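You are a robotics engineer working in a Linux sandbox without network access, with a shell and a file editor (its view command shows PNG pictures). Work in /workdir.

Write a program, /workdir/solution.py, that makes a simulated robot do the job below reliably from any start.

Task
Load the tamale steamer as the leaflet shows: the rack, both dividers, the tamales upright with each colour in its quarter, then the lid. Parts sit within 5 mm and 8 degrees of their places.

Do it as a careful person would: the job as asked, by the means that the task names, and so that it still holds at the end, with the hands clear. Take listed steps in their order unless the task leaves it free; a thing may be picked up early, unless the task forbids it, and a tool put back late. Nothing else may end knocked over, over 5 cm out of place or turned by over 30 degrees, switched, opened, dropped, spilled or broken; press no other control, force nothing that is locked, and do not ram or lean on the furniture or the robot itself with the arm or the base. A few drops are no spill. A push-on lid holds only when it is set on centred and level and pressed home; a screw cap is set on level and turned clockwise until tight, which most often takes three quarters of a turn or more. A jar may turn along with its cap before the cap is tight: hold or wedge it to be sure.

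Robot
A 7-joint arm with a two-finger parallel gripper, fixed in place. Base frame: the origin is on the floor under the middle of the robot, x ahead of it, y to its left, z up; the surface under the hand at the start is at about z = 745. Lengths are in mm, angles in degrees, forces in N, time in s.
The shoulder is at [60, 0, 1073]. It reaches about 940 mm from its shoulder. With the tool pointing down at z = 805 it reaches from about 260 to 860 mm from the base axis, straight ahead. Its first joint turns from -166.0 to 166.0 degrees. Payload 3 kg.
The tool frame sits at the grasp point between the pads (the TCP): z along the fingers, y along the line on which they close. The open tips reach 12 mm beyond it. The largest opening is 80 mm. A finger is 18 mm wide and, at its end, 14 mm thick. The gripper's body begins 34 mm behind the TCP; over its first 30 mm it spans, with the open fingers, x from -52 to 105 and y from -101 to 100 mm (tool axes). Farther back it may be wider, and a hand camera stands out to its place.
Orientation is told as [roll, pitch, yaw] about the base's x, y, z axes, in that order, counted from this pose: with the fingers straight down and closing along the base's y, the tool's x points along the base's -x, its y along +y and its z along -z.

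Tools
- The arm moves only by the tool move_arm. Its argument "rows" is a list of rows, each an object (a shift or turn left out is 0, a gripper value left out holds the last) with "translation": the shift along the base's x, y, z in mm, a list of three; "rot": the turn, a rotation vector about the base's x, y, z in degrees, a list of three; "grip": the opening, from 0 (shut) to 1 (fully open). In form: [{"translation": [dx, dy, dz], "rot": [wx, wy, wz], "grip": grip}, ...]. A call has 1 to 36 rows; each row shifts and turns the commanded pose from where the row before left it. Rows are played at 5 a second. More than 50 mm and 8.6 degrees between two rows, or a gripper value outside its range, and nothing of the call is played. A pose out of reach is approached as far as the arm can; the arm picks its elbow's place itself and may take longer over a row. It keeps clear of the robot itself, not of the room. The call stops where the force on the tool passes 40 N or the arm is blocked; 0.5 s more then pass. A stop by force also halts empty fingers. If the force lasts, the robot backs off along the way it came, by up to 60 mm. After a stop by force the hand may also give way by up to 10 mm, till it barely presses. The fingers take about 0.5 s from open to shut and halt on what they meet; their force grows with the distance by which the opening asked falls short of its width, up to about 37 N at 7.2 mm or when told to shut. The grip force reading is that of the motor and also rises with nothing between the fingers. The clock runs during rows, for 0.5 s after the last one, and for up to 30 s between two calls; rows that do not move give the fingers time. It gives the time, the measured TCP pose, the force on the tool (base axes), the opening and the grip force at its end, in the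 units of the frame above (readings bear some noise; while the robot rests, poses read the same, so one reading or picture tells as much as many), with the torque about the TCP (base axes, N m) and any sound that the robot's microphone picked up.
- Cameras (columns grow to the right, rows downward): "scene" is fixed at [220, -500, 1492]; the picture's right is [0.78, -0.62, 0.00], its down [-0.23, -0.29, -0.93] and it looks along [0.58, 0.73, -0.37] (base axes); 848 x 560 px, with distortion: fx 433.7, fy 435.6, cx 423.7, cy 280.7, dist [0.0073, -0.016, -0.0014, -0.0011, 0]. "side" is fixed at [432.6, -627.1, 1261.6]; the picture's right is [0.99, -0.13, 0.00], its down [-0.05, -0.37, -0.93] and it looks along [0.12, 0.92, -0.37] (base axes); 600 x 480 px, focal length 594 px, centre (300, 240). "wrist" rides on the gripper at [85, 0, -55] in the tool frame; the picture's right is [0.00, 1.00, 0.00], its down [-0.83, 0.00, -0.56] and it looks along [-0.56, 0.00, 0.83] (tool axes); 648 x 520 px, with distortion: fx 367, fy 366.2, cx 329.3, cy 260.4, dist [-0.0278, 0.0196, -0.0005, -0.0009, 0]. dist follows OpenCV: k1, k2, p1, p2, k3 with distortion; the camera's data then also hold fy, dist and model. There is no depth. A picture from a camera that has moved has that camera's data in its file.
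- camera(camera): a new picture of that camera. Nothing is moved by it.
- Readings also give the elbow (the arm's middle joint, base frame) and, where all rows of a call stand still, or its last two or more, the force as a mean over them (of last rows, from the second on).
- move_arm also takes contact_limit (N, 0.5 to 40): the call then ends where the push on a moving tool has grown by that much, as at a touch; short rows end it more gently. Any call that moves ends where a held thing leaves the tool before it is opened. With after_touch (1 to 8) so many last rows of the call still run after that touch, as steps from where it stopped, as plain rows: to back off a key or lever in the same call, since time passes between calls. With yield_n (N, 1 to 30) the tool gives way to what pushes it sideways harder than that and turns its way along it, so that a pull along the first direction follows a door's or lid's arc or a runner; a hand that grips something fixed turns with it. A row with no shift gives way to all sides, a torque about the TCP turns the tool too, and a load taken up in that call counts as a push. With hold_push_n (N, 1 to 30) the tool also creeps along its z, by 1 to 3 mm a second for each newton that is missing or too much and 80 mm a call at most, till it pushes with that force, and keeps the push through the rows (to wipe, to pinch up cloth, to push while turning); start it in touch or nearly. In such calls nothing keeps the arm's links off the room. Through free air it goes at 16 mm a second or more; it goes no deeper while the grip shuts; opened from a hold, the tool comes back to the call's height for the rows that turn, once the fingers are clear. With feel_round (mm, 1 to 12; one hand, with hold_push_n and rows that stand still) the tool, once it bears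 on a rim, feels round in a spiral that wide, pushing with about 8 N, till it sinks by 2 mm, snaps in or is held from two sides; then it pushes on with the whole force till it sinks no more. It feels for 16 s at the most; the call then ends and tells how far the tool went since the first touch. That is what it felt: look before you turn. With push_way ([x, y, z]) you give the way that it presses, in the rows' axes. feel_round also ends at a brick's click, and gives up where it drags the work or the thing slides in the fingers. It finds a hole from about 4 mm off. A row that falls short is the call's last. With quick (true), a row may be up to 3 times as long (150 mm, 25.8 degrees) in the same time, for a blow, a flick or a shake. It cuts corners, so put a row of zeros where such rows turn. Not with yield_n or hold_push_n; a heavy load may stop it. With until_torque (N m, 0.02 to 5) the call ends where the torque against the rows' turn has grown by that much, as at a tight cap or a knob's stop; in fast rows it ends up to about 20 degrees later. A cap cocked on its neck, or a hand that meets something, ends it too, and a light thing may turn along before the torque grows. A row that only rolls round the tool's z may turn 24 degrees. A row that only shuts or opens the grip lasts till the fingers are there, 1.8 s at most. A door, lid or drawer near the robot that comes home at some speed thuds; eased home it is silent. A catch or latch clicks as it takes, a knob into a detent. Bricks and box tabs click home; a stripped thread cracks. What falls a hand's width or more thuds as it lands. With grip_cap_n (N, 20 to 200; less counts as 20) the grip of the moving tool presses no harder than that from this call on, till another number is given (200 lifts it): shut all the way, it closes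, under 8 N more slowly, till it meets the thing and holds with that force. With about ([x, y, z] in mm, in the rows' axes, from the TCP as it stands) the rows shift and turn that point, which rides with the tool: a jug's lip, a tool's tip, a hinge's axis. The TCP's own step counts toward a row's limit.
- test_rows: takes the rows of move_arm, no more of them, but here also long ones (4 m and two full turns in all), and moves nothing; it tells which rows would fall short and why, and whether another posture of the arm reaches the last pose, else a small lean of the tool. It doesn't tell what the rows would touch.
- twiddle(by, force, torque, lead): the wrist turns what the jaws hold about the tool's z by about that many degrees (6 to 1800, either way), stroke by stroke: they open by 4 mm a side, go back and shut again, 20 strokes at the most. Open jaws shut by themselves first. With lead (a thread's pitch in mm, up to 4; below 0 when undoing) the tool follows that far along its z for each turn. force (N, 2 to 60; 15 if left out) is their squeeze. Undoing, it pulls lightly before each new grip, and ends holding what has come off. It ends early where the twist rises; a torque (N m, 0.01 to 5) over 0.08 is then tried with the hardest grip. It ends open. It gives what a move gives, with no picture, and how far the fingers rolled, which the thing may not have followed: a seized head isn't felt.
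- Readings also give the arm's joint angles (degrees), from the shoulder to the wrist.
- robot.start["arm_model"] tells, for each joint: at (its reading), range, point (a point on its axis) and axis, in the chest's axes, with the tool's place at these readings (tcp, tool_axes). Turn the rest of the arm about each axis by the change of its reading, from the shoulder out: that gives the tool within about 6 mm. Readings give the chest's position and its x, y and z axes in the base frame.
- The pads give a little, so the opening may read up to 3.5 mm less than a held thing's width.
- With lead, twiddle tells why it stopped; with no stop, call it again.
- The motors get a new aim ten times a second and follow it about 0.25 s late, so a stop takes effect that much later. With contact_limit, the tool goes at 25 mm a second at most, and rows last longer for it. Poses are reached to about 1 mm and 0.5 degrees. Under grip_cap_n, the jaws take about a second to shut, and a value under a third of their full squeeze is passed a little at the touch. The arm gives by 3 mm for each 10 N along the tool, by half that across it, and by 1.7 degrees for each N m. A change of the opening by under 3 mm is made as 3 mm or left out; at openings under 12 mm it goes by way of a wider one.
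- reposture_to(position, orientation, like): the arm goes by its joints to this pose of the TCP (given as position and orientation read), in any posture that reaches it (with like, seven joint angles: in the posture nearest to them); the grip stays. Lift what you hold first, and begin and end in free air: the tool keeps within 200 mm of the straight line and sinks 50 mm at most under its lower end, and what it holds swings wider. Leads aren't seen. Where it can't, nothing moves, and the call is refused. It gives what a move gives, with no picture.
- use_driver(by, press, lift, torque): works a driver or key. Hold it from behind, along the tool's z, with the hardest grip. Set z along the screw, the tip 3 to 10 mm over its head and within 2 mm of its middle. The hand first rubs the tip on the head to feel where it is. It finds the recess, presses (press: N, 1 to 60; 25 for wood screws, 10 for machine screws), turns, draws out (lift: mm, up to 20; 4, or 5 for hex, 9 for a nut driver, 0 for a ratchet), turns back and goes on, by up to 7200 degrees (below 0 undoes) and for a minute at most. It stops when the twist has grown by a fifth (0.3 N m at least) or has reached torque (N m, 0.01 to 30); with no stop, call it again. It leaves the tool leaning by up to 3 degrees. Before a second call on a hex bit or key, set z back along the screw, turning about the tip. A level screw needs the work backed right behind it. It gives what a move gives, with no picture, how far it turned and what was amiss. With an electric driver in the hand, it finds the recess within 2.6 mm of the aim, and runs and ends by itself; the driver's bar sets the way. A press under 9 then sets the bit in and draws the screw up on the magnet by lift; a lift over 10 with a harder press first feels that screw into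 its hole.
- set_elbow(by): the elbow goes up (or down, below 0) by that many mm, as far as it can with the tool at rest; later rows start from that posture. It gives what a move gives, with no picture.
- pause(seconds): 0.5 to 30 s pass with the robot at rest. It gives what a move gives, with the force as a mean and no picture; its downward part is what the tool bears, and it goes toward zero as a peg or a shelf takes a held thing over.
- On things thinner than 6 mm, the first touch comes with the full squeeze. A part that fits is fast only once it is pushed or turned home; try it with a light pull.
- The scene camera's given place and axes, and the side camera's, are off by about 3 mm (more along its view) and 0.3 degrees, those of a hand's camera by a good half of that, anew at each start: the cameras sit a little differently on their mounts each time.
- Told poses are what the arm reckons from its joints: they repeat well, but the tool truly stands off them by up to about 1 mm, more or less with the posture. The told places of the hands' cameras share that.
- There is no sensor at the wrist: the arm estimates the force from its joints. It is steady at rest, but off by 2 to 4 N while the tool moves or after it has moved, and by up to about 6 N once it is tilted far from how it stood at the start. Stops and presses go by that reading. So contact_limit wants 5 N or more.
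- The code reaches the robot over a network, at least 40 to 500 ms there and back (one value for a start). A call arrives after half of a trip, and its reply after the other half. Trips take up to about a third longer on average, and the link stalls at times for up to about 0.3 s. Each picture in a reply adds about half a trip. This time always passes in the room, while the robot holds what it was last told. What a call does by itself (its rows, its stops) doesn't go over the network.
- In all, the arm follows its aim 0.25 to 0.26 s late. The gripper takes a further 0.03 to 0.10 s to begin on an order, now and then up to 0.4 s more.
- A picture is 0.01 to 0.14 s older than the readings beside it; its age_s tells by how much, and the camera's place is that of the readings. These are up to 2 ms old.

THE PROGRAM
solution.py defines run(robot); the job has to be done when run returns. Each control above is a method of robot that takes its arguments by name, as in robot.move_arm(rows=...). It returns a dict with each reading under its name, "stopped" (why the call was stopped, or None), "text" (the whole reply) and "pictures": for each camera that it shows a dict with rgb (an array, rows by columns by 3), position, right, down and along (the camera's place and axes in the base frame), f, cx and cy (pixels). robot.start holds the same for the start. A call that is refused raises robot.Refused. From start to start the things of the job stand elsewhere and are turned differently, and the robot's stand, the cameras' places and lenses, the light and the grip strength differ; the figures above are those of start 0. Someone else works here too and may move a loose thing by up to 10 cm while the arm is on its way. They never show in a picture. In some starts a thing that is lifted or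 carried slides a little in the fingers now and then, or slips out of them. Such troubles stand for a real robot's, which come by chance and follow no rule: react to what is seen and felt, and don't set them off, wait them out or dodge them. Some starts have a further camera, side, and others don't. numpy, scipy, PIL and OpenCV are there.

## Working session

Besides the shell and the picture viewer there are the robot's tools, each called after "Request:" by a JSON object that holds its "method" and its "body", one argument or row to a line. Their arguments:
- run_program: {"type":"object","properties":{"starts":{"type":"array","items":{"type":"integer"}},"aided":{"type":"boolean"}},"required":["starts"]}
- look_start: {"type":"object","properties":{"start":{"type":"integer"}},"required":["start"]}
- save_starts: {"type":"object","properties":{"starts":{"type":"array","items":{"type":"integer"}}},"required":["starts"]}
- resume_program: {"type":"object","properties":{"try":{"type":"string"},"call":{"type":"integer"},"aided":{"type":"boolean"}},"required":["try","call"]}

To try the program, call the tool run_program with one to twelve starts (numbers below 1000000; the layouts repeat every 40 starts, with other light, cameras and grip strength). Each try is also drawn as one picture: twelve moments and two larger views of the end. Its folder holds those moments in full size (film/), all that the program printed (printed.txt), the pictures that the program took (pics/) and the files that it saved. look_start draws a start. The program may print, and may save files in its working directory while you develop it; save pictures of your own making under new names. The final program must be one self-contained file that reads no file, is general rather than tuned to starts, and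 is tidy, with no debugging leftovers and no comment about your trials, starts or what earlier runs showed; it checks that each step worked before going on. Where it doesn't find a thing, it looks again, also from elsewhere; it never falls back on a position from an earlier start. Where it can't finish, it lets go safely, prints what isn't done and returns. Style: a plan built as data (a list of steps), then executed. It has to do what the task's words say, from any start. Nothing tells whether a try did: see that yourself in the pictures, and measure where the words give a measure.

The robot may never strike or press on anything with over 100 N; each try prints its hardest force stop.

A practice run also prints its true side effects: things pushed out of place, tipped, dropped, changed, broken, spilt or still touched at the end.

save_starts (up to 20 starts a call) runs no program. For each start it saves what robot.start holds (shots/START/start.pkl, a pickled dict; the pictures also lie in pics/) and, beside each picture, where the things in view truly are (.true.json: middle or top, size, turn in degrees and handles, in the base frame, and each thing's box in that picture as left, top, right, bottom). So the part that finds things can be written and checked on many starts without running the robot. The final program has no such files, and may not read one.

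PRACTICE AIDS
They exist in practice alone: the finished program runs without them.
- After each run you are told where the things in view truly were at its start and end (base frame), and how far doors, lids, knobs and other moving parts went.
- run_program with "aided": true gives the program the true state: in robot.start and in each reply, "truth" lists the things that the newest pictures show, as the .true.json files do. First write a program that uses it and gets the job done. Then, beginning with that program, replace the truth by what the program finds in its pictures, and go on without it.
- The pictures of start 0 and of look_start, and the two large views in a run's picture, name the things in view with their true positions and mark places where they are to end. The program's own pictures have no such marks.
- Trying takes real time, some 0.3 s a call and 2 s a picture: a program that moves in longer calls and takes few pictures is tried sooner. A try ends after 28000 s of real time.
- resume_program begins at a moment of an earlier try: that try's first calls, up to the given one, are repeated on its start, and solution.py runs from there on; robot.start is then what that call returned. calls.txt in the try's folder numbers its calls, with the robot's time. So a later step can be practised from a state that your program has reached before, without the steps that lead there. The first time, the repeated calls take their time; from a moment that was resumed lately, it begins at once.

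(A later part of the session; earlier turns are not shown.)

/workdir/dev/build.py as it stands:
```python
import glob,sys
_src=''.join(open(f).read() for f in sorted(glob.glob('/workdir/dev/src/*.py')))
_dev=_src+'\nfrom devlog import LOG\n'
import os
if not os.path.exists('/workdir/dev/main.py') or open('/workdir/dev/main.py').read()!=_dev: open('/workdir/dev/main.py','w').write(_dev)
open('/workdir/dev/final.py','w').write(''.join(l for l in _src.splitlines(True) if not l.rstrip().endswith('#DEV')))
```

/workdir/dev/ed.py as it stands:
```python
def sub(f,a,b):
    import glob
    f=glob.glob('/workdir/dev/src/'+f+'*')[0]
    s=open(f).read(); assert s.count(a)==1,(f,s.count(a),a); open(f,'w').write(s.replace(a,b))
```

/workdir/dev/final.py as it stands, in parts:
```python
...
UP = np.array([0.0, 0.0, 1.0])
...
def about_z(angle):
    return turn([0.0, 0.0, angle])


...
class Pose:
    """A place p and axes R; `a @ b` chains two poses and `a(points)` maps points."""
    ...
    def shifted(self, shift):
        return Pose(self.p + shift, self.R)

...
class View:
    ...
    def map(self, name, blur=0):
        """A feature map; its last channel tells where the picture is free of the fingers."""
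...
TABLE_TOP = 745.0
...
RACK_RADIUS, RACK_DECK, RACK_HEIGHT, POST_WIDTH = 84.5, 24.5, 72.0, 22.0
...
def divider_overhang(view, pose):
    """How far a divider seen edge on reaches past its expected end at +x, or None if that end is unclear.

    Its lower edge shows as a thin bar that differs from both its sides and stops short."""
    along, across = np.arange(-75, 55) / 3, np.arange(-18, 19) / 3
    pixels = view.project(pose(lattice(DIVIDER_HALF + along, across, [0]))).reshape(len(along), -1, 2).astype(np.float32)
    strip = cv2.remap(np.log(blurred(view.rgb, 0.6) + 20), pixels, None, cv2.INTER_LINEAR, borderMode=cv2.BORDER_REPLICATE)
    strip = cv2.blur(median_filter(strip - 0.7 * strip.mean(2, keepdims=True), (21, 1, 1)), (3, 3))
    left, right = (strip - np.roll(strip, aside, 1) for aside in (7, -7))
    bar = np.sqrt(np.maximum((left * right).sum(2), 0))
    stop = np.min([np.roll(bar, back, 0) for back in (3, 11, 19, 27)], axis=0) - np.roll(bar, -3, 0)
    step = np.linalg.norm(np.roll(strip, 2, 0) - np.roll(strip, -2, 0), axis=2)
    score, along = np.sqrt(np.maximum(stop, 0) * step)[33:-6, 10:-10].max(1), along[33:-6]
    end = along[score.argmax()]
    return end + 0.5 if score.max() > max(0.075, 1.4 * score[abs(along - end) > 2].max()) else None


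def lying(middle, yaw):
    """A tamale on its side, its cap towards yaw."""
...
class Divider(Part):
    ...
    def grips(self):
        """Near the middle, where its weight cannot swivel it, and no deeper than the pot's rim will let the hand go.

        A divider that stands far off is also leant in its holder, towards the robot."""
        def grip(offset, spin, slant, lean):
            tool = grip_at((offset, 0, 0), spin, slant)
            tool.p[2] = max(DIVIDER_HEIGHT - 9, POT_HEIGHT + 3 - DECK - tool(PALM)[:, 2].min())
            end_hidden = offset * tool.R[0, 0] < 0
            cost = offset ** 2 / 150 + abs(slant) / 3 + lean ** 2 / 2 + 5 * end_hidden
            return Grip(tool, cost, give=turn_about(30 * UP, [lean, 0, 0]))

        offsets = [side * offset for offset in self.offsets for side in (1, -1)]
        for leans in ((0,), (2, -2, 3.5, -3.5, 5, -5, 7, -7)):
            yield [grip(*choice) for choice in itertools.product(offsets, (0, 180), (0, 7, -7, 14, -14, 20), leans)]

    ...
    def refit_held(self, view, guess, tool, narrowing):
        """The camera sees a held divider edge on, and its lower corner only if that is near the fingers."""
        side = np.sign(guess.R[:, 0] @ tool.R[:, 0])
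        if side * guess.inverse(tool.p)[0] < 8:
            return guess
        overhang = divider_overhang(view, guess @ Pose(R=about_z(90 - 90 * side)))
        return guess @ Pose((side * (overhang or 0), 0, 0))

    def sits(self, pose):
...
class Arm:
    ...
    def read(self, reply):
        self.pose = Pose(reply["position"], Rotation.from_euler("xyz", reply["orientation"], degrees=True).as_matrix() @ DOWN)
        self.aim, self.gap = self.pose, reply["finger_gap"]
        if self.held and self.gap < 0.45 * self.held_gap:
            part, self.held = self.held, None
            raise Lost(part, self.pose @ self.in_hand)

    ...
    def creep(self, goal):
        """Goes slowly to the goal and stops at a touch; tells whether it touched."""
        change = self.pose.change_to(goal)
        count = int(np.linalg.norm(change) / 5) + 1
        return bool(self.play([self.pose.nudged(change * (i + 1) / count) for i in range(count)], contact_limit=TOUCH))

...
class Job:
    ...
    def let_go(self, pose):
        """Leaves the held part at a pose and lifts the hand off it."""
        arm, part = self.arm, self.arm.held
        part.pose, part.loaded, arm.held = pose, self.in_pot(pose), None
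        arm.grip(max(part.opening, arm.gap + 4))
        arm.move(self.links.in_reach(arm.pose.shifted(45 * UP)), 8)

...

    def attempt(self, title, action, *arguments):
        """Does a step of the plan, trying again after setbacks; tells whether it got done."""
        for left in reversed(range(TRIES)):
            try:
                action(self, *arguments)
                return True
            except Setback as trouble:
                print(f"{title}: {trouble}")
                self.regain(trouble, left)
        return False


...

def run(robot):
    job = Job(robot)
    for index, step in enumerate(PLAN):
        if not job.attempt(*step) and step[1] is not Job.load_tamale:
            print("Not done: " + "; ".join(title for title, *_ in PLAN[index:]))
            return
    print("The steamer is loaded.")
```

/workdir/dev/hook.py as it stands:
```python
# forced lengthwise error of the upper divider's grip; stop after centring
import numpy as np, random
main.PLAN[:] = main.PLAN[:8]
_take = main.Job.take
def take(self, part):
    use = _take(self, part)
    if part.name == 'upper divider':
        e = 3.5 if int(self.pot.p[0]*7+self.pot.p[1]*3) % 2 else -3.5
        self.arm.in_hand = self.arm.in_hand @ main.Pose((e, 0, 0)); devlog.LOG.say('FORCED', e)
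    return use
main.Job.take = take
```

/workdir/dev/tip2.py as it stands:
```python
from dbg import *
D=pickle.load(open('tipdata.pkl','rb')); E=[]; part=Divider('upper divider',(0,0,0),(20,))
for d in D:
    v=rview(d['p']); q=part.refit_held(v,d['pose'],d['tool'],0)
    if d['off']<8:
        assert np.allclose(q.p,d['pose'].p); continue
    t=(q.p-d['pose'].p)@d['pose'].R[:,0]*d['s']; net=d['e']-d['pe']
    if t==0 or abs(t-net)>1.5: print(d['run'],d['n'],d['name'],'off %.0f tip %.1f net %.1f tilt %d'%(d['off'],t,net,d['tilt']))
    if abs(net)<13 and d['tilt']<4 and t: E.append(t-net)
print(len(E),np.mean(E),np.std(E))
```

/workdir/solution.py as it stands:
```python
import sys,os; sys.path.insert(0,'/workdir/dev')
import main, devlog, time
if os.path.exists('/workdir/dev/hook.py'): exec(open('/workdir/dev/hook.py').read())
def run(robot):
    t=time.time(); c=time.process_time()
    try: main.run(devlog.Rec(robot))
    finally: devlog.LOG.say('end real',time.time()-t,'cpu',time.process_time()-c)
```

```bash
cd /workdir/dev && rm hook.py && cat > e4.py <<'EOF'
from ed import sub
sub('60','''    def attempt(self, title, action, *arguments):''','''    def give_up(self):
        """Lowers a part that could not be put back till it touches, and lets it go."""
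        arm = self.arm
        if arm.held:
            with contextlib.suppress(Setback):
                arm.creep(arm.pose.shifted((TABLE_TOP - arm.pose(arm.load)[:, 2].min()) * UP))
                self.let_go(arm.pose @ arm.in_hand)

    def attempt(self, title, action, *arguments):''')
sub('60','''def run(robot):
    job = Job(robot)
''','''def run(robot):
    """Works through the plan. A tamale that cannot be loaded in its turn waits for the check of all of them."""
    job = Job(robot)
''')
sub('60','''            print("Not done: "''','''            job.give_up()
            print("Not done: "''')
sub('45','''        """Near the middle, where its weight cannot swivel it, and no deeper than the pot's rim will let the hand go.

        A divider that stands far off is also leant in its holder, towards the robot."""''','''        """Near the middle, where its weight cannot swivel it, and no deeper than the pot's rim will let the hand go.

        Its nearer end is best under the camera. One that stands far off is also leant in its holder."""''')
sub('45','''        overhang = divider_overhang(view, guess @ Pose(R=about_z(90 - 90 * side)))
        return guess @ Pose((side * (overhang or 0), 0, 0))
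''','''        return guess @ Pose((side * divider_overhang(view, guess @ Pose(R=about_z(90 - 90 * side))), 0, 0))
''')
sub('35','or None if that end is unclear.','or 0 if that end is unclear.')
sub('35','.max()) else None\n\n\ndef lying','.max()) else 0.0\n\n\ndef lying')
EOF
python3 e4.py && python3 build.py && python3 tip2.py | tail -1 && cp -r src src_ctx8 && cp final.py ../solution.py && cd .. && grep -n -e LOG -e DEV -e 'open(' -e truth solution.py; python3 -c "
import ast,builtins
src=open('solution.py').read(); t=ast.parse(src)
names={n.id for n in ast.walk(t) if isinstance(n,ast.Name) and isinstance(n.ctx,ast.Load)}|{n.attr for n in ast.walk(t) if isinstance(n,ast.Attribute)}
for n in ast.walk(t):
    if isinstance(n,(ast.FunctionDef,ast.ClassDef)) and n.name not in names: print('unused def',n.name)
for n in t.body:
    if isinstance(n,ast.Assign):
        for x in ast.walk(n.targets[0]):
            if isinstance(x,ast.Name) and x.id not in names: print('unused',x.id)
print(len(src.splitlines()),max(map(len,src.splitlines())))
import solution
"; sed -n 1,22p solution.py; tail -50 solution.py
```

```text
75 -0.10905513024236031 0.7907387703355553
unused def run
unused def __matmul__
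unused def __call__
unused def _edges
unused def _light
unused def _dark
unused POST_WIDTH
1821 135
"""Loads the tamale steamer as its leaflet shows: rack, dividers, tamales, lid.

The parts are found by matching their shapes to the hand camera's pictures. Each part is looked at
just before it is gripped, measured in the fingers above the pot, lowered by touch and inspected in
its place. A tamale that lies, or stands too far off, is first stood up on a free spot. After a
setback the hand is emptied and the step starts again with a fresh look. The plan is at the end.
"""
import contextlib
import itertools
from dataclasses import dataclass

import cv2
import numpy as np
from scipy.ndimage import median_filter
from scipy.optimize import least_squares
from scipy.spatial import cKDTree
from scipy.spatial.transform import Rotation

# ---------------------------------------------------------------- geometry
# Lengths are in mm, angles in degrees. A part's own frame lies in the middle of its foot, z up.

UP = np.array([0.0, 0.0, 1.0])
            with contextlib.suppress(Setback):
                arm.creep(arm.pose.shifted((TABLE_TOP - arm.pose(arm.load)[:, 2].min()) * UP))
                self.let_go(arm.pose @ arm.in_hand)

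    def attempt(self, title, action, *arguments):
        """Does a step of the plan, trying again after setbacks; tells whether it got done."""
        for left in reversed(range(TRIES)):
            try:
                action(self, *arguments)
                return True
            except Setback as trouble:
                print(f"{title}: {trouble}")
                self.regain(trouble, left)
        return False


# ---------------------------------------------------------------- the plan
# The leaflet's steps. Places and turns are in the pot's frame: y runs to the far handle, x to the right.

PLAN = [
    ("find the board", Job.locate_board),
    ("find the parts", Job.survey),
    ("measure the hand camera", Job.calibrate),
    ("measure the pot", Job.measure_pot),
    ("put the rack in", Job.load_rack),
    ("put the lower divider in", Job.load_divider, "lower", 0),
    ("put the upper divider in", Job.load_divider, "upper", 90),
    ("centre the rack and the dividers", Job.centre_rack),
    ("stand the first green tamale in", Job.load_tamale, "green", (55, 24)),
    ("stand the second green tamale in", Job.load_tamale, "green", (24, 55)),
    ("stand the first red tamale in", Job.load_tamale, "red", (-24, 55)),
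    ("stand the second red tamale in", Job.load_tamale, "red", (-55, 24)),
    ("stand the first pink tamale in", Job.load_tamale, "pink", (-55, -24)),
    ("stand the second pink tamale in", Job.load_tamale, "pink", (-24, -55)),
    ("stand the first yellow tamale in", Job.load_tamale, "yellow", (24, -55)),
    ("stand the second yellow tamale in", Job.load_tamale, "yellow", (55, -24)),
    ("check all the tamales", Job.check_tamales),
    ("put the lid on", Job.load_lid),
]


def run(robot):
    """Works through the plan. A tamale that cannot be loaded in its turn waits for the check of all of them."""
    job = Job(robot)
    for index, step in enumerate(PLAN):
        if not job.attempt(*step) and step[1] is not Job.load_tamale:
            job.give_up()
            print("Not done: " + "; ".join(title for title, *_ in PLAN[index:]))
            return
    print("The steamer is loaded.")
```

```bash
cd /workdir/dev && python3 - <<'EOF'
from ed import sub
sub('30','RACK_RADIUS, RACK_DECK, RACK_HEIGHT, POST_WIDTH = 84.5, 24.5, 72.0, 22.0','RACK_RADIUS, RACK_DECK, RACK_HEIGHT = 84.5, 24.5, 72.0')
EOF
python3 build.py && rm -rf src_ctx8 && cp -r src src_ctx8 && cp final.py ../solution.py && cd .. && python3 -c "import solution" && rm -rf __pycache__ && cat dev/endscore.py && head -c 900 dev/e027.txt
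```

```text
# usage: python3 endscore.py file ; line: start | pot x y yaw | rack x y yaw | lower x y yaw | upper x y yaw | 8 tamales x y (g g r r p p y y) | lid x y
import sys, numpy as np
Q=[(1,1)]*2+[(-1,1)]*2+[(-1,-1)]*2+[(1,-1)]*2
w=lambda a,p:(a+p/2)%p-p/2
for l in open(sys.argv[1]):
    s,pot,rk,lo,up,tm,lid=[np.array(x.split(),float) for x in l.split('|')]
    h=np.degrees(np.arctan2(pot[1],pot[0]))-90; y=w(pot[2]-h,180)+h; c,sn=np.cos(np.radians(y)),np.sin(np.radians(y))
    f=lambda p:np.array([[c,sn],[-sn,c]])@(p[:2]-pot[:2]); n=np.linalg.norm
    t=[min(n(f(p)-np.multiply(q,k)) for k in((55,24),(24,55))) for p,q in zip(tm.reshape(8,2),Q)]
    d=[n(f(p)) for p in (rk,lo,up,lid)]; a=[w(rk[2]-y,90),w(lo[2]-y,180),w(up[2]-y-90,180)]
    print(int(s[0]),'worst %.1f'%max(t+d),'rack/lower/upper/lid',np.round(d,1),'tamales',np.round(t,1),'turn',a and np.round(a))
200|578 298 -46|576 297 -135|576 297 -45|576 298 -136|634 276 633 319 601 354 557 354 521 277 522 321 555 242 600 242|578 298
201|402 375 -42|404 377 -132|404 377 -42|404 376 -132|457 400 459 357 422 433 378 429 345 394 347 351 384 318 427 320|401 374
202|499 442 -45|498 443 45|497 443 -45|497 442 -135|554 421 555 464 520 499 477 498 442 422 443 463 476 386 521 387|500 442
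203|499 301 -45|498 301 135|498 301 -45|498 301 -135|554 280 554 324 521 358 477 356 443 279 443 323 476 244 521 244|499 300
204|605 336 -45|605 335 -135|605 335 -45|606 335 -135|660 357 660 315 628 392 583 392 549 313 550 357 583 280 627 280|606 337
205|499 371 -45|500 373 45|501 373 -45|501 373 -135|554 392 554 349 522 427 477 427 443 392 443 349 478 315 521 315|499 370
206|534 336 -45|535 337 135|536 337 -45|536 336 -135|588 315 589 358 557 391 512 391 479 314 479 357 514 280 555 281|533 335
207|615 -40 -90|616 -41 
```

Request:
{"method": "run_program", "body": {
  "starts": [212,213,214,215,216,217,218,219,220,221,222,223]
}}

```text
start 212: the program ran to its end; ended at 712 s after 388 calls; force stops 0; side effects: none; picture: runs/030_start212/film.png
truly, at the start (base frame, mm): small tamale pot middle [516.0, 290.0, 821.0], turned -45.0 degrees; steamer rack middle [257.0, 528.0, 790.0], turned 69.0 degrees; lower divider middle [385.0, 590.0, 799.0], turned -45.0 degrees; upper divider middle [421.0, 626.0, 799.0], turned -45.0 degrees; frozen green tamale middle [589.0, 633.0, 795.0], turned -23.0 degrees; frozen green tamale middle [685.0, 141.0, 804.0], turned -148.0 degrees; frozen red tamale middle [342.0, 371.0, 804.0], turned -147.0 degrees; frozen red tamale middle [465.0, 491.0, 804.0], turned -171.0 degrees; frozen pink tamale middle [853.0, 209.0, 804.0], turned 24.0 degrees; frozen pink tamale middle [427.0, 392.0, 804.0], turned -45.0 degrees; frozen yellow tamale middle [595.0, 152.0, 804.0], turned -166.0 degrees; frozen yellow tamale middle [735.0, 207.0, 804.0], turned -35.0 degrees; glass steamer lid middle [799.0, 71.0, 777.0], turned -45.0 degrees
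truly, at the end (base frame, mm): small tamale pot middle [516.0, 290.0, 821.0], turned -45.0 degrees; steamer rack middle [517.0, 290.0, 794.0], turned 45.0 degrees; lower divider middle [517.0, 290.0, 827.0], turned -45.0 degrees; upper divider middle [517.0, 290.0, 827.0], turned -135.0 degrees; frozen green tamale middle [573.0, 312.0, 832.0], turned 75.0 degrees; frozen green tamale middle [572.0, 269.0, 832.0], turned 167.0 degrees; frozen red tamale middle [539.0, 347.0, 832.0], turned -97.0 degrees; frozen red tamale middle [495.0, 347.0, 832.0], turned -81.0 degrees; frozen pink tamale middle [459.0, 268.0, 832.0], turned 41.0 degrees; frozen pink tamale middle [460.0, 313.0, 832.0], turned -24.0 degrees; frozen yellow tamale middle [493.0, 233.0, 832.0], turned -172.0 degrees; frozen yellow tamale middle [538.0, 232.0, 832.0], turned -113.0 degrees; glass steamer lid middle [516.0, 290.0, 905.0], turned -60.0 degrees; blue board middle [569.0, 301.0, 760.0], turned -45.0 degrees; steamer leaflet middle [874.0, 463.0, 878.0], turned -36.0 degrees
put the lower divider in: the lower divider slipped out of the fingers
stand the second green tamale in: the green tamale slipped out of the fingers
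The steamer is loaded.

start 213: the program ran to its end; ended at 619 s after 340 calls; force stops 0; side effects: none; picture: runs/030_start213/film.png
truly, at the start (base frame, mm): small tamale pot middle [463.0, 407.0, 821.0], turned -45.0 degrees; steamer rack middle [94.0, 589.0, 786.0], turned 23.0 degrees; lower divider middle [279.0, 697.0, 799.0], turned -45.0 degrees; upper divider middle [315.0, 732.0, 799.0], turned -45.0 degrees; frozen green tamale middle [425.0, 616.0, 804.0], turned 60.0 degrees; frozen green tamale middle [577.0, 286.0, 804.0], turned -36.0 degrees; frozen red tamale middle [164.0, 445.0, 795.0], turned 107.0 degrees; frozen red tamale middle [438.0, 746.0, 795.0], turned -171.0 degrees; frozen pink tamale middle [763.0, 301.0, 804.0], turned -63.0 degrees; frozen pink tamale middle [321.0, 498.0, 804.0], turned -45.0 degrees; frozen yellow tamale middle [503.0, 214.0, 804.0], turned -45.0 degrees; frozen yellow tamale middle [618.0, 359.0, 804.0], turned 45.0 degrees; glass steamer lid middle [622.0, 98.0, 777.0], turned -61.0 degrees; blue board middle [463.0, 407.0, 760.0], turned -45.0 degrees
truly, at the end (base frame, mm): small tamale pot middle [463.0, 407.0, 821.0], turned -45.0 degrees; steamer rack middle [464.0, 408.0, 794.0], turned 45.0 degrees; lower divider middle [462.0, 408.0, 827.0], turned -45.0 degrees; upper divider middle [462.0, 407.0, 827.0], turned -135.0 degrees; frozen green tamale middle [520.0, 428.0, 832.0], turned 60.0 degrees; frozen green tamale middle [518.0, 386.0, 832.0], turned 7.0 degrees; frozen red tamale middle [486.0, 463.0, 832.0], turned 142.0 degrees; frozen red tamale middle [440.0, 463.0, 832.0], turned -98.0 degrees; frozen pink tamale middle [407.0, 385.0, 832.0],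 turned -66.0 degrees; frozen pink tamale middle [409.0, 428.0, 832.0], turned -48.0 degrees; frozen yellow tamale middle [442.0, 350.0, 832.0], turned -6.0 degrees; frozen yellow tamale middle [485.0, 352.0, 832.0], turned 45.0 degrees; glass steamer lid middle [464.0, 406.0, 905.0], turned -76.0 degrees; blue board middle [463.0, 407.0, 760.0], turned -45.0 degrees; steamer leaflet middle [749.0, 586.0, 878.0], turned -57.0 degrees
The steamer is loaded.

start 214: the program ran to its end; ended at 543 s after 307 calls; force stops 0; side effects: none; picture: runs/030_start214/film.png
truly, at the start (base frame, mm): small tamale pot middle [503.0, 303.0, 821.0], turned -45.0 degrees; steamer rack middle [186.0, 545.0, 790.0], turned 29.0 degrees; lower divider middle [317.0, 591.0, 799.0], turned -45.0 degrees; upper divider middle [352.0, 627.0, 799.0], turned -45.0 degrees; frozen green tamale middle [412.0, 494.0, 804.0], turned -62.0 degrees; frozen green tamale middle [613.0, 3.0, 804.0], turned -50.0 degrees; frozen red tamale middle [304.0, 241.0, 795.0], turned -112.0 degrees; frozen red tamale middle [324.0, 459.0, 804.0], turned -8.0 degrees; frozen pink tamale middle [696.0, 244.0, 804.0], turned -174.0 degrees; frozen pink tamale middle [366.0, 385.0, 804.0], turned 45.0 degrees; frozen yellow tamale middle [545.0, 65.0, 804.0], turned 50.0 degrees; frozen yellow tamale middle [601.0, 159.0, 804.0], turned 68.0 degrees; glass steamer lid middle [734.0, 74.0, 777.0], turned -45.0 degrees
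truly, at the end (base frame, mm): small tamale pot middle [503.0, 303.0, 821.0], turned -45.0 degrees; steamer rack middle [502.0, 301.0, 794.0], turned 45.0 degrees; lower divider middle [503.0, 302.0, 827.0], turned -45.0 degrees; upper divider middle [502.0, 302.0, 827.0], turned -135.0 degrees; frozen green tamale middle [559.0, 325.0, 832.0], turned -50.0 degrees; frozen green tamale middle [559.0, 281.0, 832.0], turned -83.0 degrees; frozen red tamale middle [523.0, 359.0, 832.0], turned -57.0 degrees; frozen red tamale middle [480.0, 358.0, 832.0], turned 100.0 degrees; frozen pink tamale middle [447.0, 281.0, 832.0], turned -165.0 degrees; frozen pink tamale middle [447.0, 324.0, 832.0], turned 43.0 degrees; frozen yellow tamale middle [481.0, 246.0, 832.0], turned 101.0 degrees; frozen yellow tamale middle [525.0, 245.0, 832.0], turned 113.0 degrees; glass steamer lid middle [503.0, 301.0, 905.0], turned -59.0 degrees; blue board middle [503.0, 303.0, 760.0], turned -45.0 degrees; steamer leaflet middle [667.0, 642.0, 878.0], turned -37.0 degrees
The steamer is loaded.

start 215: the program ran to its end; ended at 653 s after 337 calls; force stops 0; side effects: none; picture: runs/030_start215/film.png
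truly, at the start (base frame, mm): small tamale pot middle [499.0, 301.0, 821.0], turned -45.0 degrees; steamer rack middle [153.0, 547.0, 786.0], turned -116.0 degrees; lower divider middle [315.0, 590.0, 799.0], turned -45.0 degrees; upper divider middle [350.0, 626.0, 799.0], turned -45.0 degrees; frozen green tamale middle [426.0, 421.0, 804.0], turned -83.0 degrees; frozen green tamale middle [554.0, 127.0, 804.0], turned -113.0 degrees; frozen red tamale middle [224.0, 306.0, 795.0], turned -18.0 degrees; frozen red tamale middle [407.0, 518.0, 804.0], turned 141.0 degrees; frozen pink tamale middle [676.0, 228.0, 804.0], turned 67.0 degrees; frozen pink tamale middle [356.0, 392.0, 804.0], turned -45.0 degrees; frozen yellow tamale middle [612.0, -6.0, 804.0], turned 137.0 degrees; frozen yellow tamale middle [774.0, 226.0, 804.0], turned -123.0 degrees; glass steamer lid middle [728.0, 71.0, 777.0], turned -45.0 degrees; blue board middle [499.0, 301.0, 760.0], turned -45.0 degrees
truly, at the end (base frame, mm): small tamale pot middle [499.0, 301.0, 821.0], turned -45.0 degrees; steamer rack middle [501.0, 300.0, 794.0], turned -135.0 degrees; lower divider middle [501.0, 299.0, 827.0], turned -45.0 degrees; upper divider middle [499.0, 299.0, 827.0], turned -135.0 degrees; frozen green tamale middle [554.0, 321.0, 832.0], turned -137.0 degrees; frozen green tamale middle [554.0, 280.0, 832.0], turned -176.0 degrees; frozen red tamale middle [522.0, 355.0, 832.0], turned 34.0 degrees; frozen red tamale middle [479.0, 356.0, 832.0], turned -139.0 degrees; frozen pink tamale middle [443.0, 279.0, 832.0], turned 77.0 degrees; frozen pink tamale middle [444.0, 323.0, 832.0], turned -51.0 degrees; frozen yellow tamale middle [477.0, 244.0, 832.0], turned -171.0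 degrees; frozen yellow tamale middle [521.0, 243.0, 832.0], turned -19.0 degrees; glass steamer lid middle [500.0, 301.0, 905.0], turned -46.0 degrees; blue board middle [499.0, 301.0, 760.0], turned -45.0 degrees; steamer leaflet middle [740.0, 571.0, 878.0], turned -36.0 degrees
stand the second red tamale in: the red tamale slipped out of the fingers
The steamer is loaded.

start 216: the program ran to its end; ended at 701 s after 358 calls; force stops 0; side effects: none; picture: runs/030_start216/film.png
truly, at the start (base frame, mm): small tamale pot middle [429.0, 300.0, 821.0], turned -44.0 degrees; steamer rack middle [99.0, 463.0, 786.0], turned -41.0 degrees; lower divider middle [241.0, 587.0, 799.0], turned -44.0 degrees; upper divider middle [275.0, 622.0, 799.0], turned -44.0 degrees; frozen green tamale middle [285.0, 471.0, 804.0], turned 50.0 degrees; frozen green tamale middle [470.0, 135.0, 804.0], turned -144.0 degrees; frozen red tamale middle [144.0, 269.0, 763.0], turned 139.0 degrees; frozen red tamale middle [426.0, 503.0, 804.0], turned 54.0 degrees; frozen pink tamale middle [556.0, 245.0, 804.0], turned -121.0 degrees; frozen pink tamale middle [265.0, 409.0, 804.0], turned -8.0 degrees; frozen yellow tamale middle [535.0, 6.0, 804.0], turned 9.0 degrees; frozen yellow tamale middle [638.0, 287.0, 804.0], turned -34.0 degrees; glass steamer lid middle [662.0, 73.0, 777.0], turned -44.0 degrees; blue board middle [429.0, 300.0, 760.0], turned -44.0 degrees
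truly, at the end (base frame, mm): small tamale pot middle [429.0, 300.0, 821.0], turned -44.0 degrees; steamer rack middle [429.0, 301.0, 794.0], turned -44.0 degrees; lower divider middle [429.0, 302.0, 827.0], turned -44.0 degrees; upper divider middle [429.0, 301.0, 827.0], turned -134.0 degrees; frozen green tamale middle [486.0, 321.0, 832.0], turned 51.0 degrees; frozen green tamale middle [486.0, 279.0, 832.0], turned -78.0 degrees; frozen red tamale middle [407.0, 356.0, 832.0], turned -28.0 degrees; frozen red tamale middle [451.0, 356.0, 832.0], turned 94.0 degrees; frozen pink tamale middle [374.0, 278.0, 832.0], turned -81.0 degrees; frozen pink tamale middle [373.0, 321.0, 832.0], turned -28.0 degrees; frozen yellow tamale middle [408.0, 243.0, 832.0], turned 48.0 degrees; frozen yellow tamale middle [453.0, 244.0, 832.0], turned 57.0 degrees; glass steamer lid middle [429.0, 299.0, 905.0], turned -59.0 degrees; blue board middle [429.0, 300.0, 760.0], turned -44.0 degrees; steamer leaflet middle [641.0, 567.0, 878.0], turned -56.0 degrees
The steamer is loaded.

start 217: the program ran to its end; ended at 587 s after 330 calls; force stops 0; side effects: none; picture: runs/030_start217/film.png
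truly, at the start (base frame, mm): small tamale pot middle [499.0, 230.0, 821.0], turned -45.0 degrees; steamer rack middle [131.0, 390.0, 786.0], turned -62.0 degrees; lower divider middle [315.0, 520.0, 799.0], turned -45.0 degrees; upper divider middle [350.0, 555.0, 799.0], turned -45.0 degrees; frozen green tamale middle [299.0, 433.0, 804.0], turned -94.0 degrees; frozen green tamale middle [634.0, 166.0, 804.0], turned 140.0 degrees; frozen red tamale middle [208.0, 262.0, 795.0], turned 55.0 degrees; frozen red tamale middle [479.0, 591.0, 795.0], turned -35.0 degrees; frozen pink tamale middle [648.0, 35.0, 804.0], turned 167.0 degrees; frozen pink tamale middle [356.0, 321.0, 804.0], turned -45.0 degrees; frozen yellow tamale middle [520.0, 25.0, 804.0], turned -149.0 degrees; frozen yellow tamale middle [564.0, 112.0, 804.0], turned 131.0 degrees; glass steamer lid middle [804.0, 73.0, 777.0], turned -135.0 degrees; blue board middle [499.0, 230.0, 760.0], turned -45.0 degrees
truly, at the end (base frame, mm): small tamale pot middle [499.0, 230.0, 821.0], turned -45.0 degrees; steamer rack middle [499.0, 231.0, 794.0], turned -45.0 degrees; lower divider middle [498.0, 230.0, 827.0], turned -45.0 degrees; upper divider middle [498.0, 230.0, 827.0], turned -135.0 degrees; frozen green tamale middle [555.0, 207.0, 832.0], turned -139.0 degrees; frozen green tamale middle [554.0, 252.0, 832.0], turned 171.0 degrees; frozen red tamale middle [521.0, 287.0, 832.0], turned 109.0 degrees; frozen red tamale middle [476.0, 286.0, 832.0], turned 65.0 degrees; frozen pink tamale middle [442.0, 208.0, 832.0], turned -178.0 degrees; frozen pink tamale middle [443.0, 251.0, 832.0], turned -48.0 degrees; frozen yellow tamale middle [478.0, 174.0, 832.0], turned -98.0 degrees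; frozen yellow tamale middle [519.0, 175.0, 832.0], turned 151.0 degrees; glass steamer lid middle [499.0, 228.0, 905.0], turned -120.0 degrees; blue board middle [499.0, 230.0, 760.0], turned -45.0 degrees; steamer leaflet middle [724.0, 469.0, 878.0], turned -38.0 degrees
stand the second green tamale in: the green tamale slipped out of the fingers
The steamer is loaded.

start 218: the program ran to its end; ended at 809 s after 366 calls; force stops 0; side effects: none; picture: runs/030_start218/film.png
truly, at the start (base frame, mm): small tamale pot middle [465.0, 415.0, 821.0], turned -44.0 degrees; steamer rack middle [154.0, 565.0, 790.0], turned 105.0 degrees; lower divider middle [278.0, 704.0, 799.0], turned -44.0 degrees; upper divider middle [313.0, 739.0, 799.0], turned -44.0 degrees; frozen green tamale middle [435.0, 579.0, 804.0], turned -165.0 degrees; frozen green tamale middle [525.0, 234.0, 804.0], turned -155.0 degrees; frozen red tamale middle [292.0, 307.0, 795.0], turned 130.0 degrees; frozen red tamale middle [414.0, 766.0, 795.0], turned 97.0 degrees; frozen pink tamale middle [632.0, 305.0, 804.0], turned 48.0 degrees; frozen pink tamale middle [322.0, 505.0, 804.0], turned -44.0 degrees; frozen yellow tamale middle [436.0, 136.0, 763.0], turned 137.0 degrees; frozen yellow tamale middle [629.0, 390.0, 804.0], turned -96.0 degrees; glass steamer lid middle [696.0, 188.0, 777.0], turned -44.0 degrees; blue board middle [465.0, 415.0, 760.0], turned -44.0 degrees
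truly, at the end (base frame, mm): small tamale pot middle [464.0, 415.0, 821.0], turned -45.0 degrees; steamer rack middle [464.0, 414.0, 794.0], turned 135.0 degrees; lower divider middle [464.0, 414.0, 827.0], turned -45.0 degrees; upper divider middle [464.0, 414.0, 827.0], turned -135.0 degrees; frozen green tamale middle [520.0, 437.0, 832.0], turned 178.0 degrees; frozen green tamale middle [520.0, 392.0, 832.0], turned 142.0 degrees; frozen red tamale middle [486.0, 471.0, 832.0], turned 169.0 degrees; frozen red tamale middle [443.0, 470.0, 832.0], turned 169.0 degrees; frozen pink tamale middle [407.0, 394.0, 832.0], turned 72.0 degrees; frozen pink tamale middle [408.0, 437.0, 832.0], turned -51.0 degrees; frozen yellow tamale middle [485.0, 357.0, 832.0], turned 34.0 degrees; frozen yellow tamale middle [442.0, 359.0, 832.0], turned -147.0 degrees; glass steamer lid middle [464.0, 414.0, 905.0], turned -30.0 degrees; blue board middle [465.0, 415.0, 760.0], turned -44.0 degrees; steamer leaflet middle [665.0, 610.0, 878.0], turned -46.0 degrees
The steamer is loaded.

start 219: the program ran to its end; ended at 587 s after 310 calls; force stops 0; side effects: none; picture: runs/030_start219/film.png
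truly, at the start (base frame, mm): small tamale pot middle [463.0, 336.0, 821.0], turned -45.0 degrees; steamer rack middle [118.0, 543.0, 786.0], turned -156.0 degrees; lower divider middle [279.0, 626.0, 799.0], turned -45.0 degrees; upper divider middle [315.0, 661.0, 799.0], turned -45.0 degrees; frozen green tamale middle [387.0, 453.0, 804.0], turned -41.0 degrees; frozen green tamale middle [512.0, 144.0, 804.0], turned -73.0 degrees; frozen red tamale middle [211.0, 332.0, 795.0], turned 137.0 degrees; frozen red tamale middle [406.0, 677.0, 795.0], turned -107.0 degrees; frozen pink tamale middle [699.0, 250.0, 804.0], turned -120.0 degrees; frozen pink tamale middle [321.0, 427.0, 804.0], turned -45.0 degrees; frozen yellow tamale middle [590.0, 243.0, 804.0], turned 128.0 degrees; frozen yellow tamale middle [639.0, 290.0, 804.0], turned 135.0 degrees; glass steamer lid middle [617.0, 32.0, 777.0], turned -146.0 degrees; blue board middle [463.0, 336.0, 760.0], turned -45.0 degrees
truly, at the end (base frame, mm): small tamale pot middle [463.0, 336.0, 821.0], turned -45.0 degrees; steamer rack middle [463.0, 338.0, 794.0], turned -135.0 degrees; lower divider middle [464.0, 338.0, 827.0], turned -45.0 degrees; upper divider middle [463.0, 337.0, 827.0], turned -135.0 degrees; frozen green tamale middle [520.0, 359.0, 832.0], turned -107.0 degrees; frozen green tamale middle [519.0, 313.0, 832.0], turned -124.0 degrees; frozen red tamale middle [485.0, 393.0, 832.0], turned 177.0 degrees; frozen red tamale middle [441.0, 394.0, 832.0], turned -20.0 degrees; frozen pink tamale middle [408.0, 314.0, 832.0], turned -123.0 degrees; frozen pink tamale middle [408.0, 358.0, 832.0], turned -48.0 degrees; frozen yellow tamale middle [441.0, 280.0, 832.0], turned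 32.0 degrees; frozen yellow tamale middle [485.0, 280.0, 832.0], turned -126.0 degrees; glass steamer lid middle [463.0, 336.0, 905.0], turned -161.0 degrees; blue board middle [463.0, 336.0, 760.0], turned -45.0 degrees; steamer leaflet middle [732.0, 513.0, 878.0], turned -40.0 degrees
The steamer is loaded.

start 220: the program ran to its end; ended at 841 s after 381 calls; force stops 0; side effects: none; picture: runs/030_start220/film.png
truly, at the start (base frame, mm): small tamale pot middle [463.0, 281.0, 821.0], turned -61.0 degrees; steamer rack middle [131.0, 476.0, 786.0], turned -23.0 degrees; lower divider middle [313.0, 605.0, 799.0], turned -46.0 degrees; upper divider middle [349.0, 639.0, 799.0], turned -46.0 degrees; frozen green tamale middle [403.0, 455.0, 804.0], turned -46.0 degrees; frozen green tamale middle [580.0, 168.0, 804.0], turned -46.0 degrees; frozen red tamale middle [201.0, 302.0, 764.0], turned -45.0 degrees; frozen red tamale middle [328.0, 503.0, 804.0], turned 22.0 degrees; frozen pink tamale middle [706.0, 286.0, 804.0], turned 101.0 degrees; frozen pink tamale middle [351.0, 405.0, 804.0], turned -46.0 degrees; frozen yellow tamale middle [551.0, 112.0, 804.0], turned 11.0 degrees; frozen yellow tamale middle [826.0, 277.0, 763.0], turned -45.0 degrees; glass steamer lid middle [690.0, 30.0, 777.0], turned -127.0 degrees; blue board middle [491.0, 311.0, 760.0], turned -46.0 degrees
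truly, at the end (base frame, mm): small tamale pot middle [463.0, 281.0, 821.0], turned -61.0 degrees; steamer rack middle [463.0, 280.0, 794.0], turned -61.0 degrees; lower divider middle [463.0, 279.0, 827.0], turned -61.0 degrees; upper divider middle [463.0, 280.0, 827.0], turned -150.0 degrees; frozen green tamale middle [523.0, 285.0, 832.0], turned -173.0 degrees; frozen green tamale middle [510.0, 244.0, 832.0], turned -18.0 degrees; frozen red tamale middle [457.0, 341.0, 832.0], turned -142.0 degrees; frozen red tamale middle [500.0, 330.0, 832.0], turned 56.0 degrees; frozen pink tamale middle [403.0, 276.0, 832.0], turned 96.0 degrees; frozen pink tamale middle [417.0, 318.0, 832.0], turned -56.0 degrees; frozen yellow tamale middle [425.0, 234.0, 832.0], turned 0.0 degrees; frozen yellow tamale middle [469.0, 221.0, 832.0], turned 101.0 degrees; glass steamer lid middle [463.0, 279.0, 905.0], turned -129.0 degrees; blue board middle [491.0, 311.0, 760.0], turned -46.0 degrees; steamer leaflet middle [711.0, 592.0, 878.0], turned -51.0 degrees
The steamer is loaded.

start 221: the program ran to its end; ended at 571 s after 307 calls; force stops 0; side effects: none; picture: runs/030_start221/film.png
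truly, at the start (base frame, mm): small tamale pot middle [428.0, 301.0, 821.0], turned -45.0 degrees; steamer rack middle [136.0, 526.0, 790.0], turned -144.0 degrees; lower divider middle [244.0, 590.0, 799.0], turned -45.0 degrees; upper divider middle [279.0, 626.0, 799.0], turned -45.0 degrees; frozen green tamale middle [362.0, 536.0, 804.0], turned 135.0 degrees; frozen green tamale middle [515.0, 20.0, 804.0], turned -134.0 degrees; frozen red tamale middle [201.0, 349.0, 804.0], turned 2.0 degrees; frozen red tamale middle [394.0, 466.0, 804.0], turned -124.0 degrees; frozen pink tamale middle [590.0, 258.0, 804.0], turned 164.0 degrees; frozen pink tamale middle [262.0, 419.0, 804.0], turned 47.0 degrees; frozen yellow tamale middle [534.0, 210.0, 804.0], turned -164.0 degrees; frozen yellow tamale middle [697.0, 231.0, 804.0], turned 66.0 degrees; glass steamer lid middle [658.0, 71.0, 777.0], turned -45.0 degrees
truly, at the end (base frame, mm): small tamale pot middle [428.0, 301.0, 821.0], turned -45.0 degrees; steamer rack middle [428.0, 302.0, 794.0], turned -135.0 degrees; lower divider middle [428.0, 302.0, 827.0], turned -45.0 degrees; upper divider middle [427.0, 303.0, 827.0], turned -135.0 degrees; frozen green tamale middle [484.0, 322.0, 832.0], turned 131.0 degrees; frozen green tamale middle [484.0, 279.0, 832.0], turned 175.0 degrees; frozen red tamale middle [451.0, 357.0, 832.0], turned 47.0 degrees; frozen red tamale middle [407.0, 357.0, 832.0], turned -52.0 degrees; frozen pink tamale middle [373.0, 279.0, 832.0], turned 74.0 degrees; frozen pink tamale middle [373.0, 323.0, 832.0], turned 26.0 degrees; frozen yellow tamale middle [407.0, 245.0, 832.0], turned -65.0 degrees; frozen yellow tamale middle [450.0, 245.0, 832.0], turned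 149.0 degrees; glass steamer lid middle [429.0, 300.0, 905.0], turned -30.0 degrees; blue board middle [428.0, 301.0, 760.0], turned -45.0 degrees; steamer leaflet middle [672.0, 495.0, 878.0], turned -42.0 degrees
The steamer is loaded.

start 222: the program ran to its end; ended at 813 s after 419 calls; force stops 0; side effects: none; picture: runs/030_start222/film.png
truly, at the start (base frame, mm): small tamale pot middle [569.0, 371.0, 821.0], turned -45.0 degrees; steamer rack middle [262.0, 627.0, 786.0], turned -39.0 degrees; lower divider middle [385.0, 661.0, 799.0], turned -45.0 degrees; upper divider middle [421.0, 697.0, 799.0], turned -45.0 degrees; frozen green tamale middle [479.0, 537.0, 804.0], turned -53.0 degrees; frozen green tamale middle [645.0, 175.0, 804.0], turned 106.0 degrees; frozen red tamale middle [240.0, 390.0, 764.0], turned -47.0 degrees; frozen red tamale middle [561.0, 547.0, 804.0], turned -123.0 degrees; frozen pink tamale middle [697.0, 298.0, 804.0], turned 172.0 degrees; frozen pink tamale middle [427.0, 462.0, 804.0], turned -45.0 degrees; frozen yellow tamale middle [561.0, 66.0, 764.0], turned -45.0 degrees; frozen yellow tamale middle [785.0, 324.0, 804.0], turned -77.0 degrees; glass steamer lid middle [799.0, 141.0, 777.0], turned -45.0 degrees
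truly, at the end (base frame, mm): small tamale pot middle [569.0, 371.0, 821.0], turned -45.0 degrees; steamer rack middle [569.0, 372.0, 794.0], turned -45.0 degrees; lower divider middle [570.0, 372.0, 827.0], turned -45.0 degrees; upper divider middle [569.0, 372.0, 827.0], turned -135.0 degrees; frozen green tamale middle [625.0, 394.0, 832.0], turned -86.0 degrees; frozen green tamale middle [626.0, 350.0, 832.0], turned 175.0 degrees; frozen red tamale middle [548.0, 428.0, 832.0], turned -89.0 degrees; frozen red tamale middle [592.0, 428.0, 832.0], turned -174.0 degrees; frozen pink tamale middle [514.0, 350.0, 832.0], turned -146.0 degrees; frozen pink tamale middle [515.0, 392.0, 832.0], turned -48.0 degrees; frozen yellow tamale middle [590.0, 316.0, 832.0], turned 150.0 degrees; frozen yellow tamale middle [547.0, 316.0, 832.0], turned -68.0 degrees; glass steamer lid middle [570.0, 370.0, 905.0], turned -60.0 degrees; blue board middle [569.0, 371.0, 760.0], turned -45.0 degrees; steamer leaflet middle [726.0, 632.0, 878.0], turned -47.0 degrees
stand the second red tamale in: something is in the way, 27 mm above the goal
The steamer is loaded.

start 223: the program ran to its end; ended at 659 s after 333 calls; force stops 0; side effects: none; picture: runs/030_start223/film.png
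truly, at the start (base frame, mm): small tamale pot middle [494.0, 303.0, 821.0], turned 136.0 degrees; steamer rack middle [207.0, 559.0, 790.0], turned 29.0 degrees; lower divider middle [350.0, 626.0, 799.0], turned -45.0 degrees; upper divider middle [386.0, 661.0, 799.0], turned -45.0 degrees; frozen green tamale middle [434.0, 512.0, 804.0], turned 125.0 degrees; frozen green tamale middle [631.0, 175.0, 804.0], turned -25.0 degrees; frozen red tamale middle [279.0, 401.0, 804.0], turned 133.0 degrees; frozen red tamale middle [453.0, 668.0, 795.0], turned -1.0 degrees; frozen pink tamale middle [566.0, 138.0, 804.0], turned -158.0 degrees; frozen pink tamale middle [392.0, 427.0, 804.0], turned -45.0 degrees; frozen yellow tamale middle [726.0, 205.0, 804.0], turned -169.0 degrees; frozen yellow tamale middle [697.0, 341.0, 804.0], turned 97.0 degrees; glass steamer lid middle [689.0, 27.0, 777.0], turned -143.0 degrees
truly, at the end (base frame, mm): small tamale pot middle [493.0, 303.0, 821.0], turned 136.0 degrees; steamer rack middle [492.0, 304.0, 794.0], turned 46.0 degrees; lower divider middle [492.0, 305.0, 827.0], turned -44.0 degrees; upper divider middle [493.0, 305.0, 827.0], turned -134.0 degrees; frozen green tamale middle [550.0, 326.0, 832.0], turned 136.0 degrees; frozen green tamale middle [550.0, 281.0, 832.0], turned -27.0 degrees; frozen red tamale middle [514.0, 360.0, 832.0], turned -166.0 degrees; frozen red tamale middle [470.0, 359.0, 832.0], turned 106.0 degrees; frozen pink tamale middle [437.0, 323.0, 832.0], turned 131.0 degrees; frozen pink tamale middle [439.0, 281.0, 832.0], turned 16.0 degrees; frozen yellow tamale middle [472.0, 248.0, 832.0], turned -117.0 degrees; frozen yellow tamale middle [516.0, 247.0, 832.0], turned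 -163.0 degrees; glass steamer lid middle [493.0, 303.0, 905.0], turned -158.0 degrees; blue board middle [534.0, 336.0, 760.0], turned -45.0 degrees; steamer leaflet middle [792.0, 582.0, 878.0], turned -32.0 degrees
The steamer is loaded.
```

```bash
cd /workdir/dev && cat > e030.txt <<'EOF'
212|516 290 -45|517 290 45|517 290 -45|517 290 -135|573 312 572 269 539 347 495 347 459 268 460 313 493 233 538 232|516 290
213|463 407 -45|464 408 45|462 408 -45|462 407 -135|520 428 518 386 486 463 440 463 407 385 409 428 442 350 485 352|464 406
214|503 303 -45|502 301 45|503 302 -45|502 302 -135|559 325 559 281 523 359 480 358 447 281 447 324 481 246 525 245|503 301
215|499 301 -45|501 300 -135|501 299 -45|499 299 -135|554 321 554 280 522 355 479 356 443 279 444 323 477 244 521 243|500 301
216|429 300 -44|429 301 -44|429 302 -44|429 301 -134|486 321 486 279 407 356 451 356 374 278 373 321 408 243 453 244|429 299
217|499 230 -45|499 231 -45|498 230 -45|498 230 -135|555 207 554 252 521 287 476 286 442 208 443 251 478 174 519 175|499 228
218|464 415 -45|464 414 135|464 414 -45|464 414 -135|520 437 520 392 486 471 443 470 407 394 408 437 485 357 442 359|464 414
219|463 336 -45|463 338 -135|464 338 -45|463 337 -135|520 359 519 313 485 393 441 394 408 314 408 358 441 280 485 280|463 336
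220|463 281 -61|463 280 -61|463 279 -61|463 280 -150|523 285 510 244 457 341 500 330 403 276 417 318 425 234 469 221|463 279
221|428 301 -45|428 302 -135|428 302 -45|427 303 -135|484 322 484 279 451 357 407 357 373 279 373 323 407 245 450 245|429 300
222|569 371 -45|569 372 -45|570 372 -45|569 372 -135|625 394 626 350 548 428 592 428 514 350 515 392 590 316 547 316|570 370
223|493 303 136|492 304 46|492 305 -44|493 305 -134|550 326 550 281 514 360 470 359 437 323 439 281 472 248 516 247|493 303
EOF
python3 endscore.py e030.txt
```

```text
212 worst 2.1 rack/lower/upper/lid [1. 1. 1. 0.] tamales [1.1 0.9 1.6 1.5 1.1 1.1 1.6 2.1] turn [0. 0. 0.]
213 worst 2.1 rack/lower/upper/lid [1.4 1.4 1.  1.4] tamales [1.5 1.3 1.1 1.1 0.2 2.1 1.5 0.9] turn [0. 0. 0.]
214 worst 2.2 rack/lower/upper/lid [2.2 1.  1.4 2. ] tamales [0.2 0.2 1.9 1.4 0.2 0.9 1.1 2.1] turn [0. 0. 0.]
215 worst 2.8 rack/lower/upper/lid [2.2 2.8 2.  1. ] tamales [2.1 1.3 2.2 2.1 0.2 0.9 1.1 2.1] turn [0. 0. 0.]
216 worst 2.4 rack/lower/upper/lid [1. 2. 1. 1.] tamales [2.4 0.8 1.  1.1 1.  0.2 0.8 1.2] turn [-0.  0.  0.]
217 worst 2.1 rack/lower/upper/lid [1. 1. 1. 2.] tamales [1.1 0.9 1.1 1.1 1.1 0.9 0.9 2.1] turn [0. 0. 0.]
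218 worst 2.3 rack/lower/upper/lid [1. 1. 1. 1.] tamales [0.2 1.1 0.2 1.3 1.5 0.2 2.3 0.2] turn [0. 0. 0.]
219 worst 2.2 rack/lower/upper/lid [2.  2.2 1.  0. ] tamales [1.6 1.1 1.1 2.1 0.9 0.9 0.2 0.2] turn [0. 0. 0.]
220 worst 2.0 rack/lower/upper/lid [1. 2. 1. 2.] tamales [1.7 0.8 0.4 1.4 0.7 1.7 1.7 0.4] turn [0. 0. 1.]
221 worst 2.2 rack/lower/upper/lid [1.  1.  2.2 1.4] tamales [0.9 0.2 1.1 0.9 0.9 0.9 0.9 0.2] turn [0. 0. 0.]
222 worst 2.1 rack/lower/upper/lid [1.  1.4 1.  1.4] tamales [1.1 1.5 1.5 1.6 1.3 2.1 1.3 0.9] turn [-0.  0.  0.]
223 worst 2.2 rack/lower/upper/lid [1.4 2.2 2.  0. ] tamales [1.5 1.3 0.8 0.5 1.  1.7 1.2 0.5] turn [ 0. -0.  0.]
```

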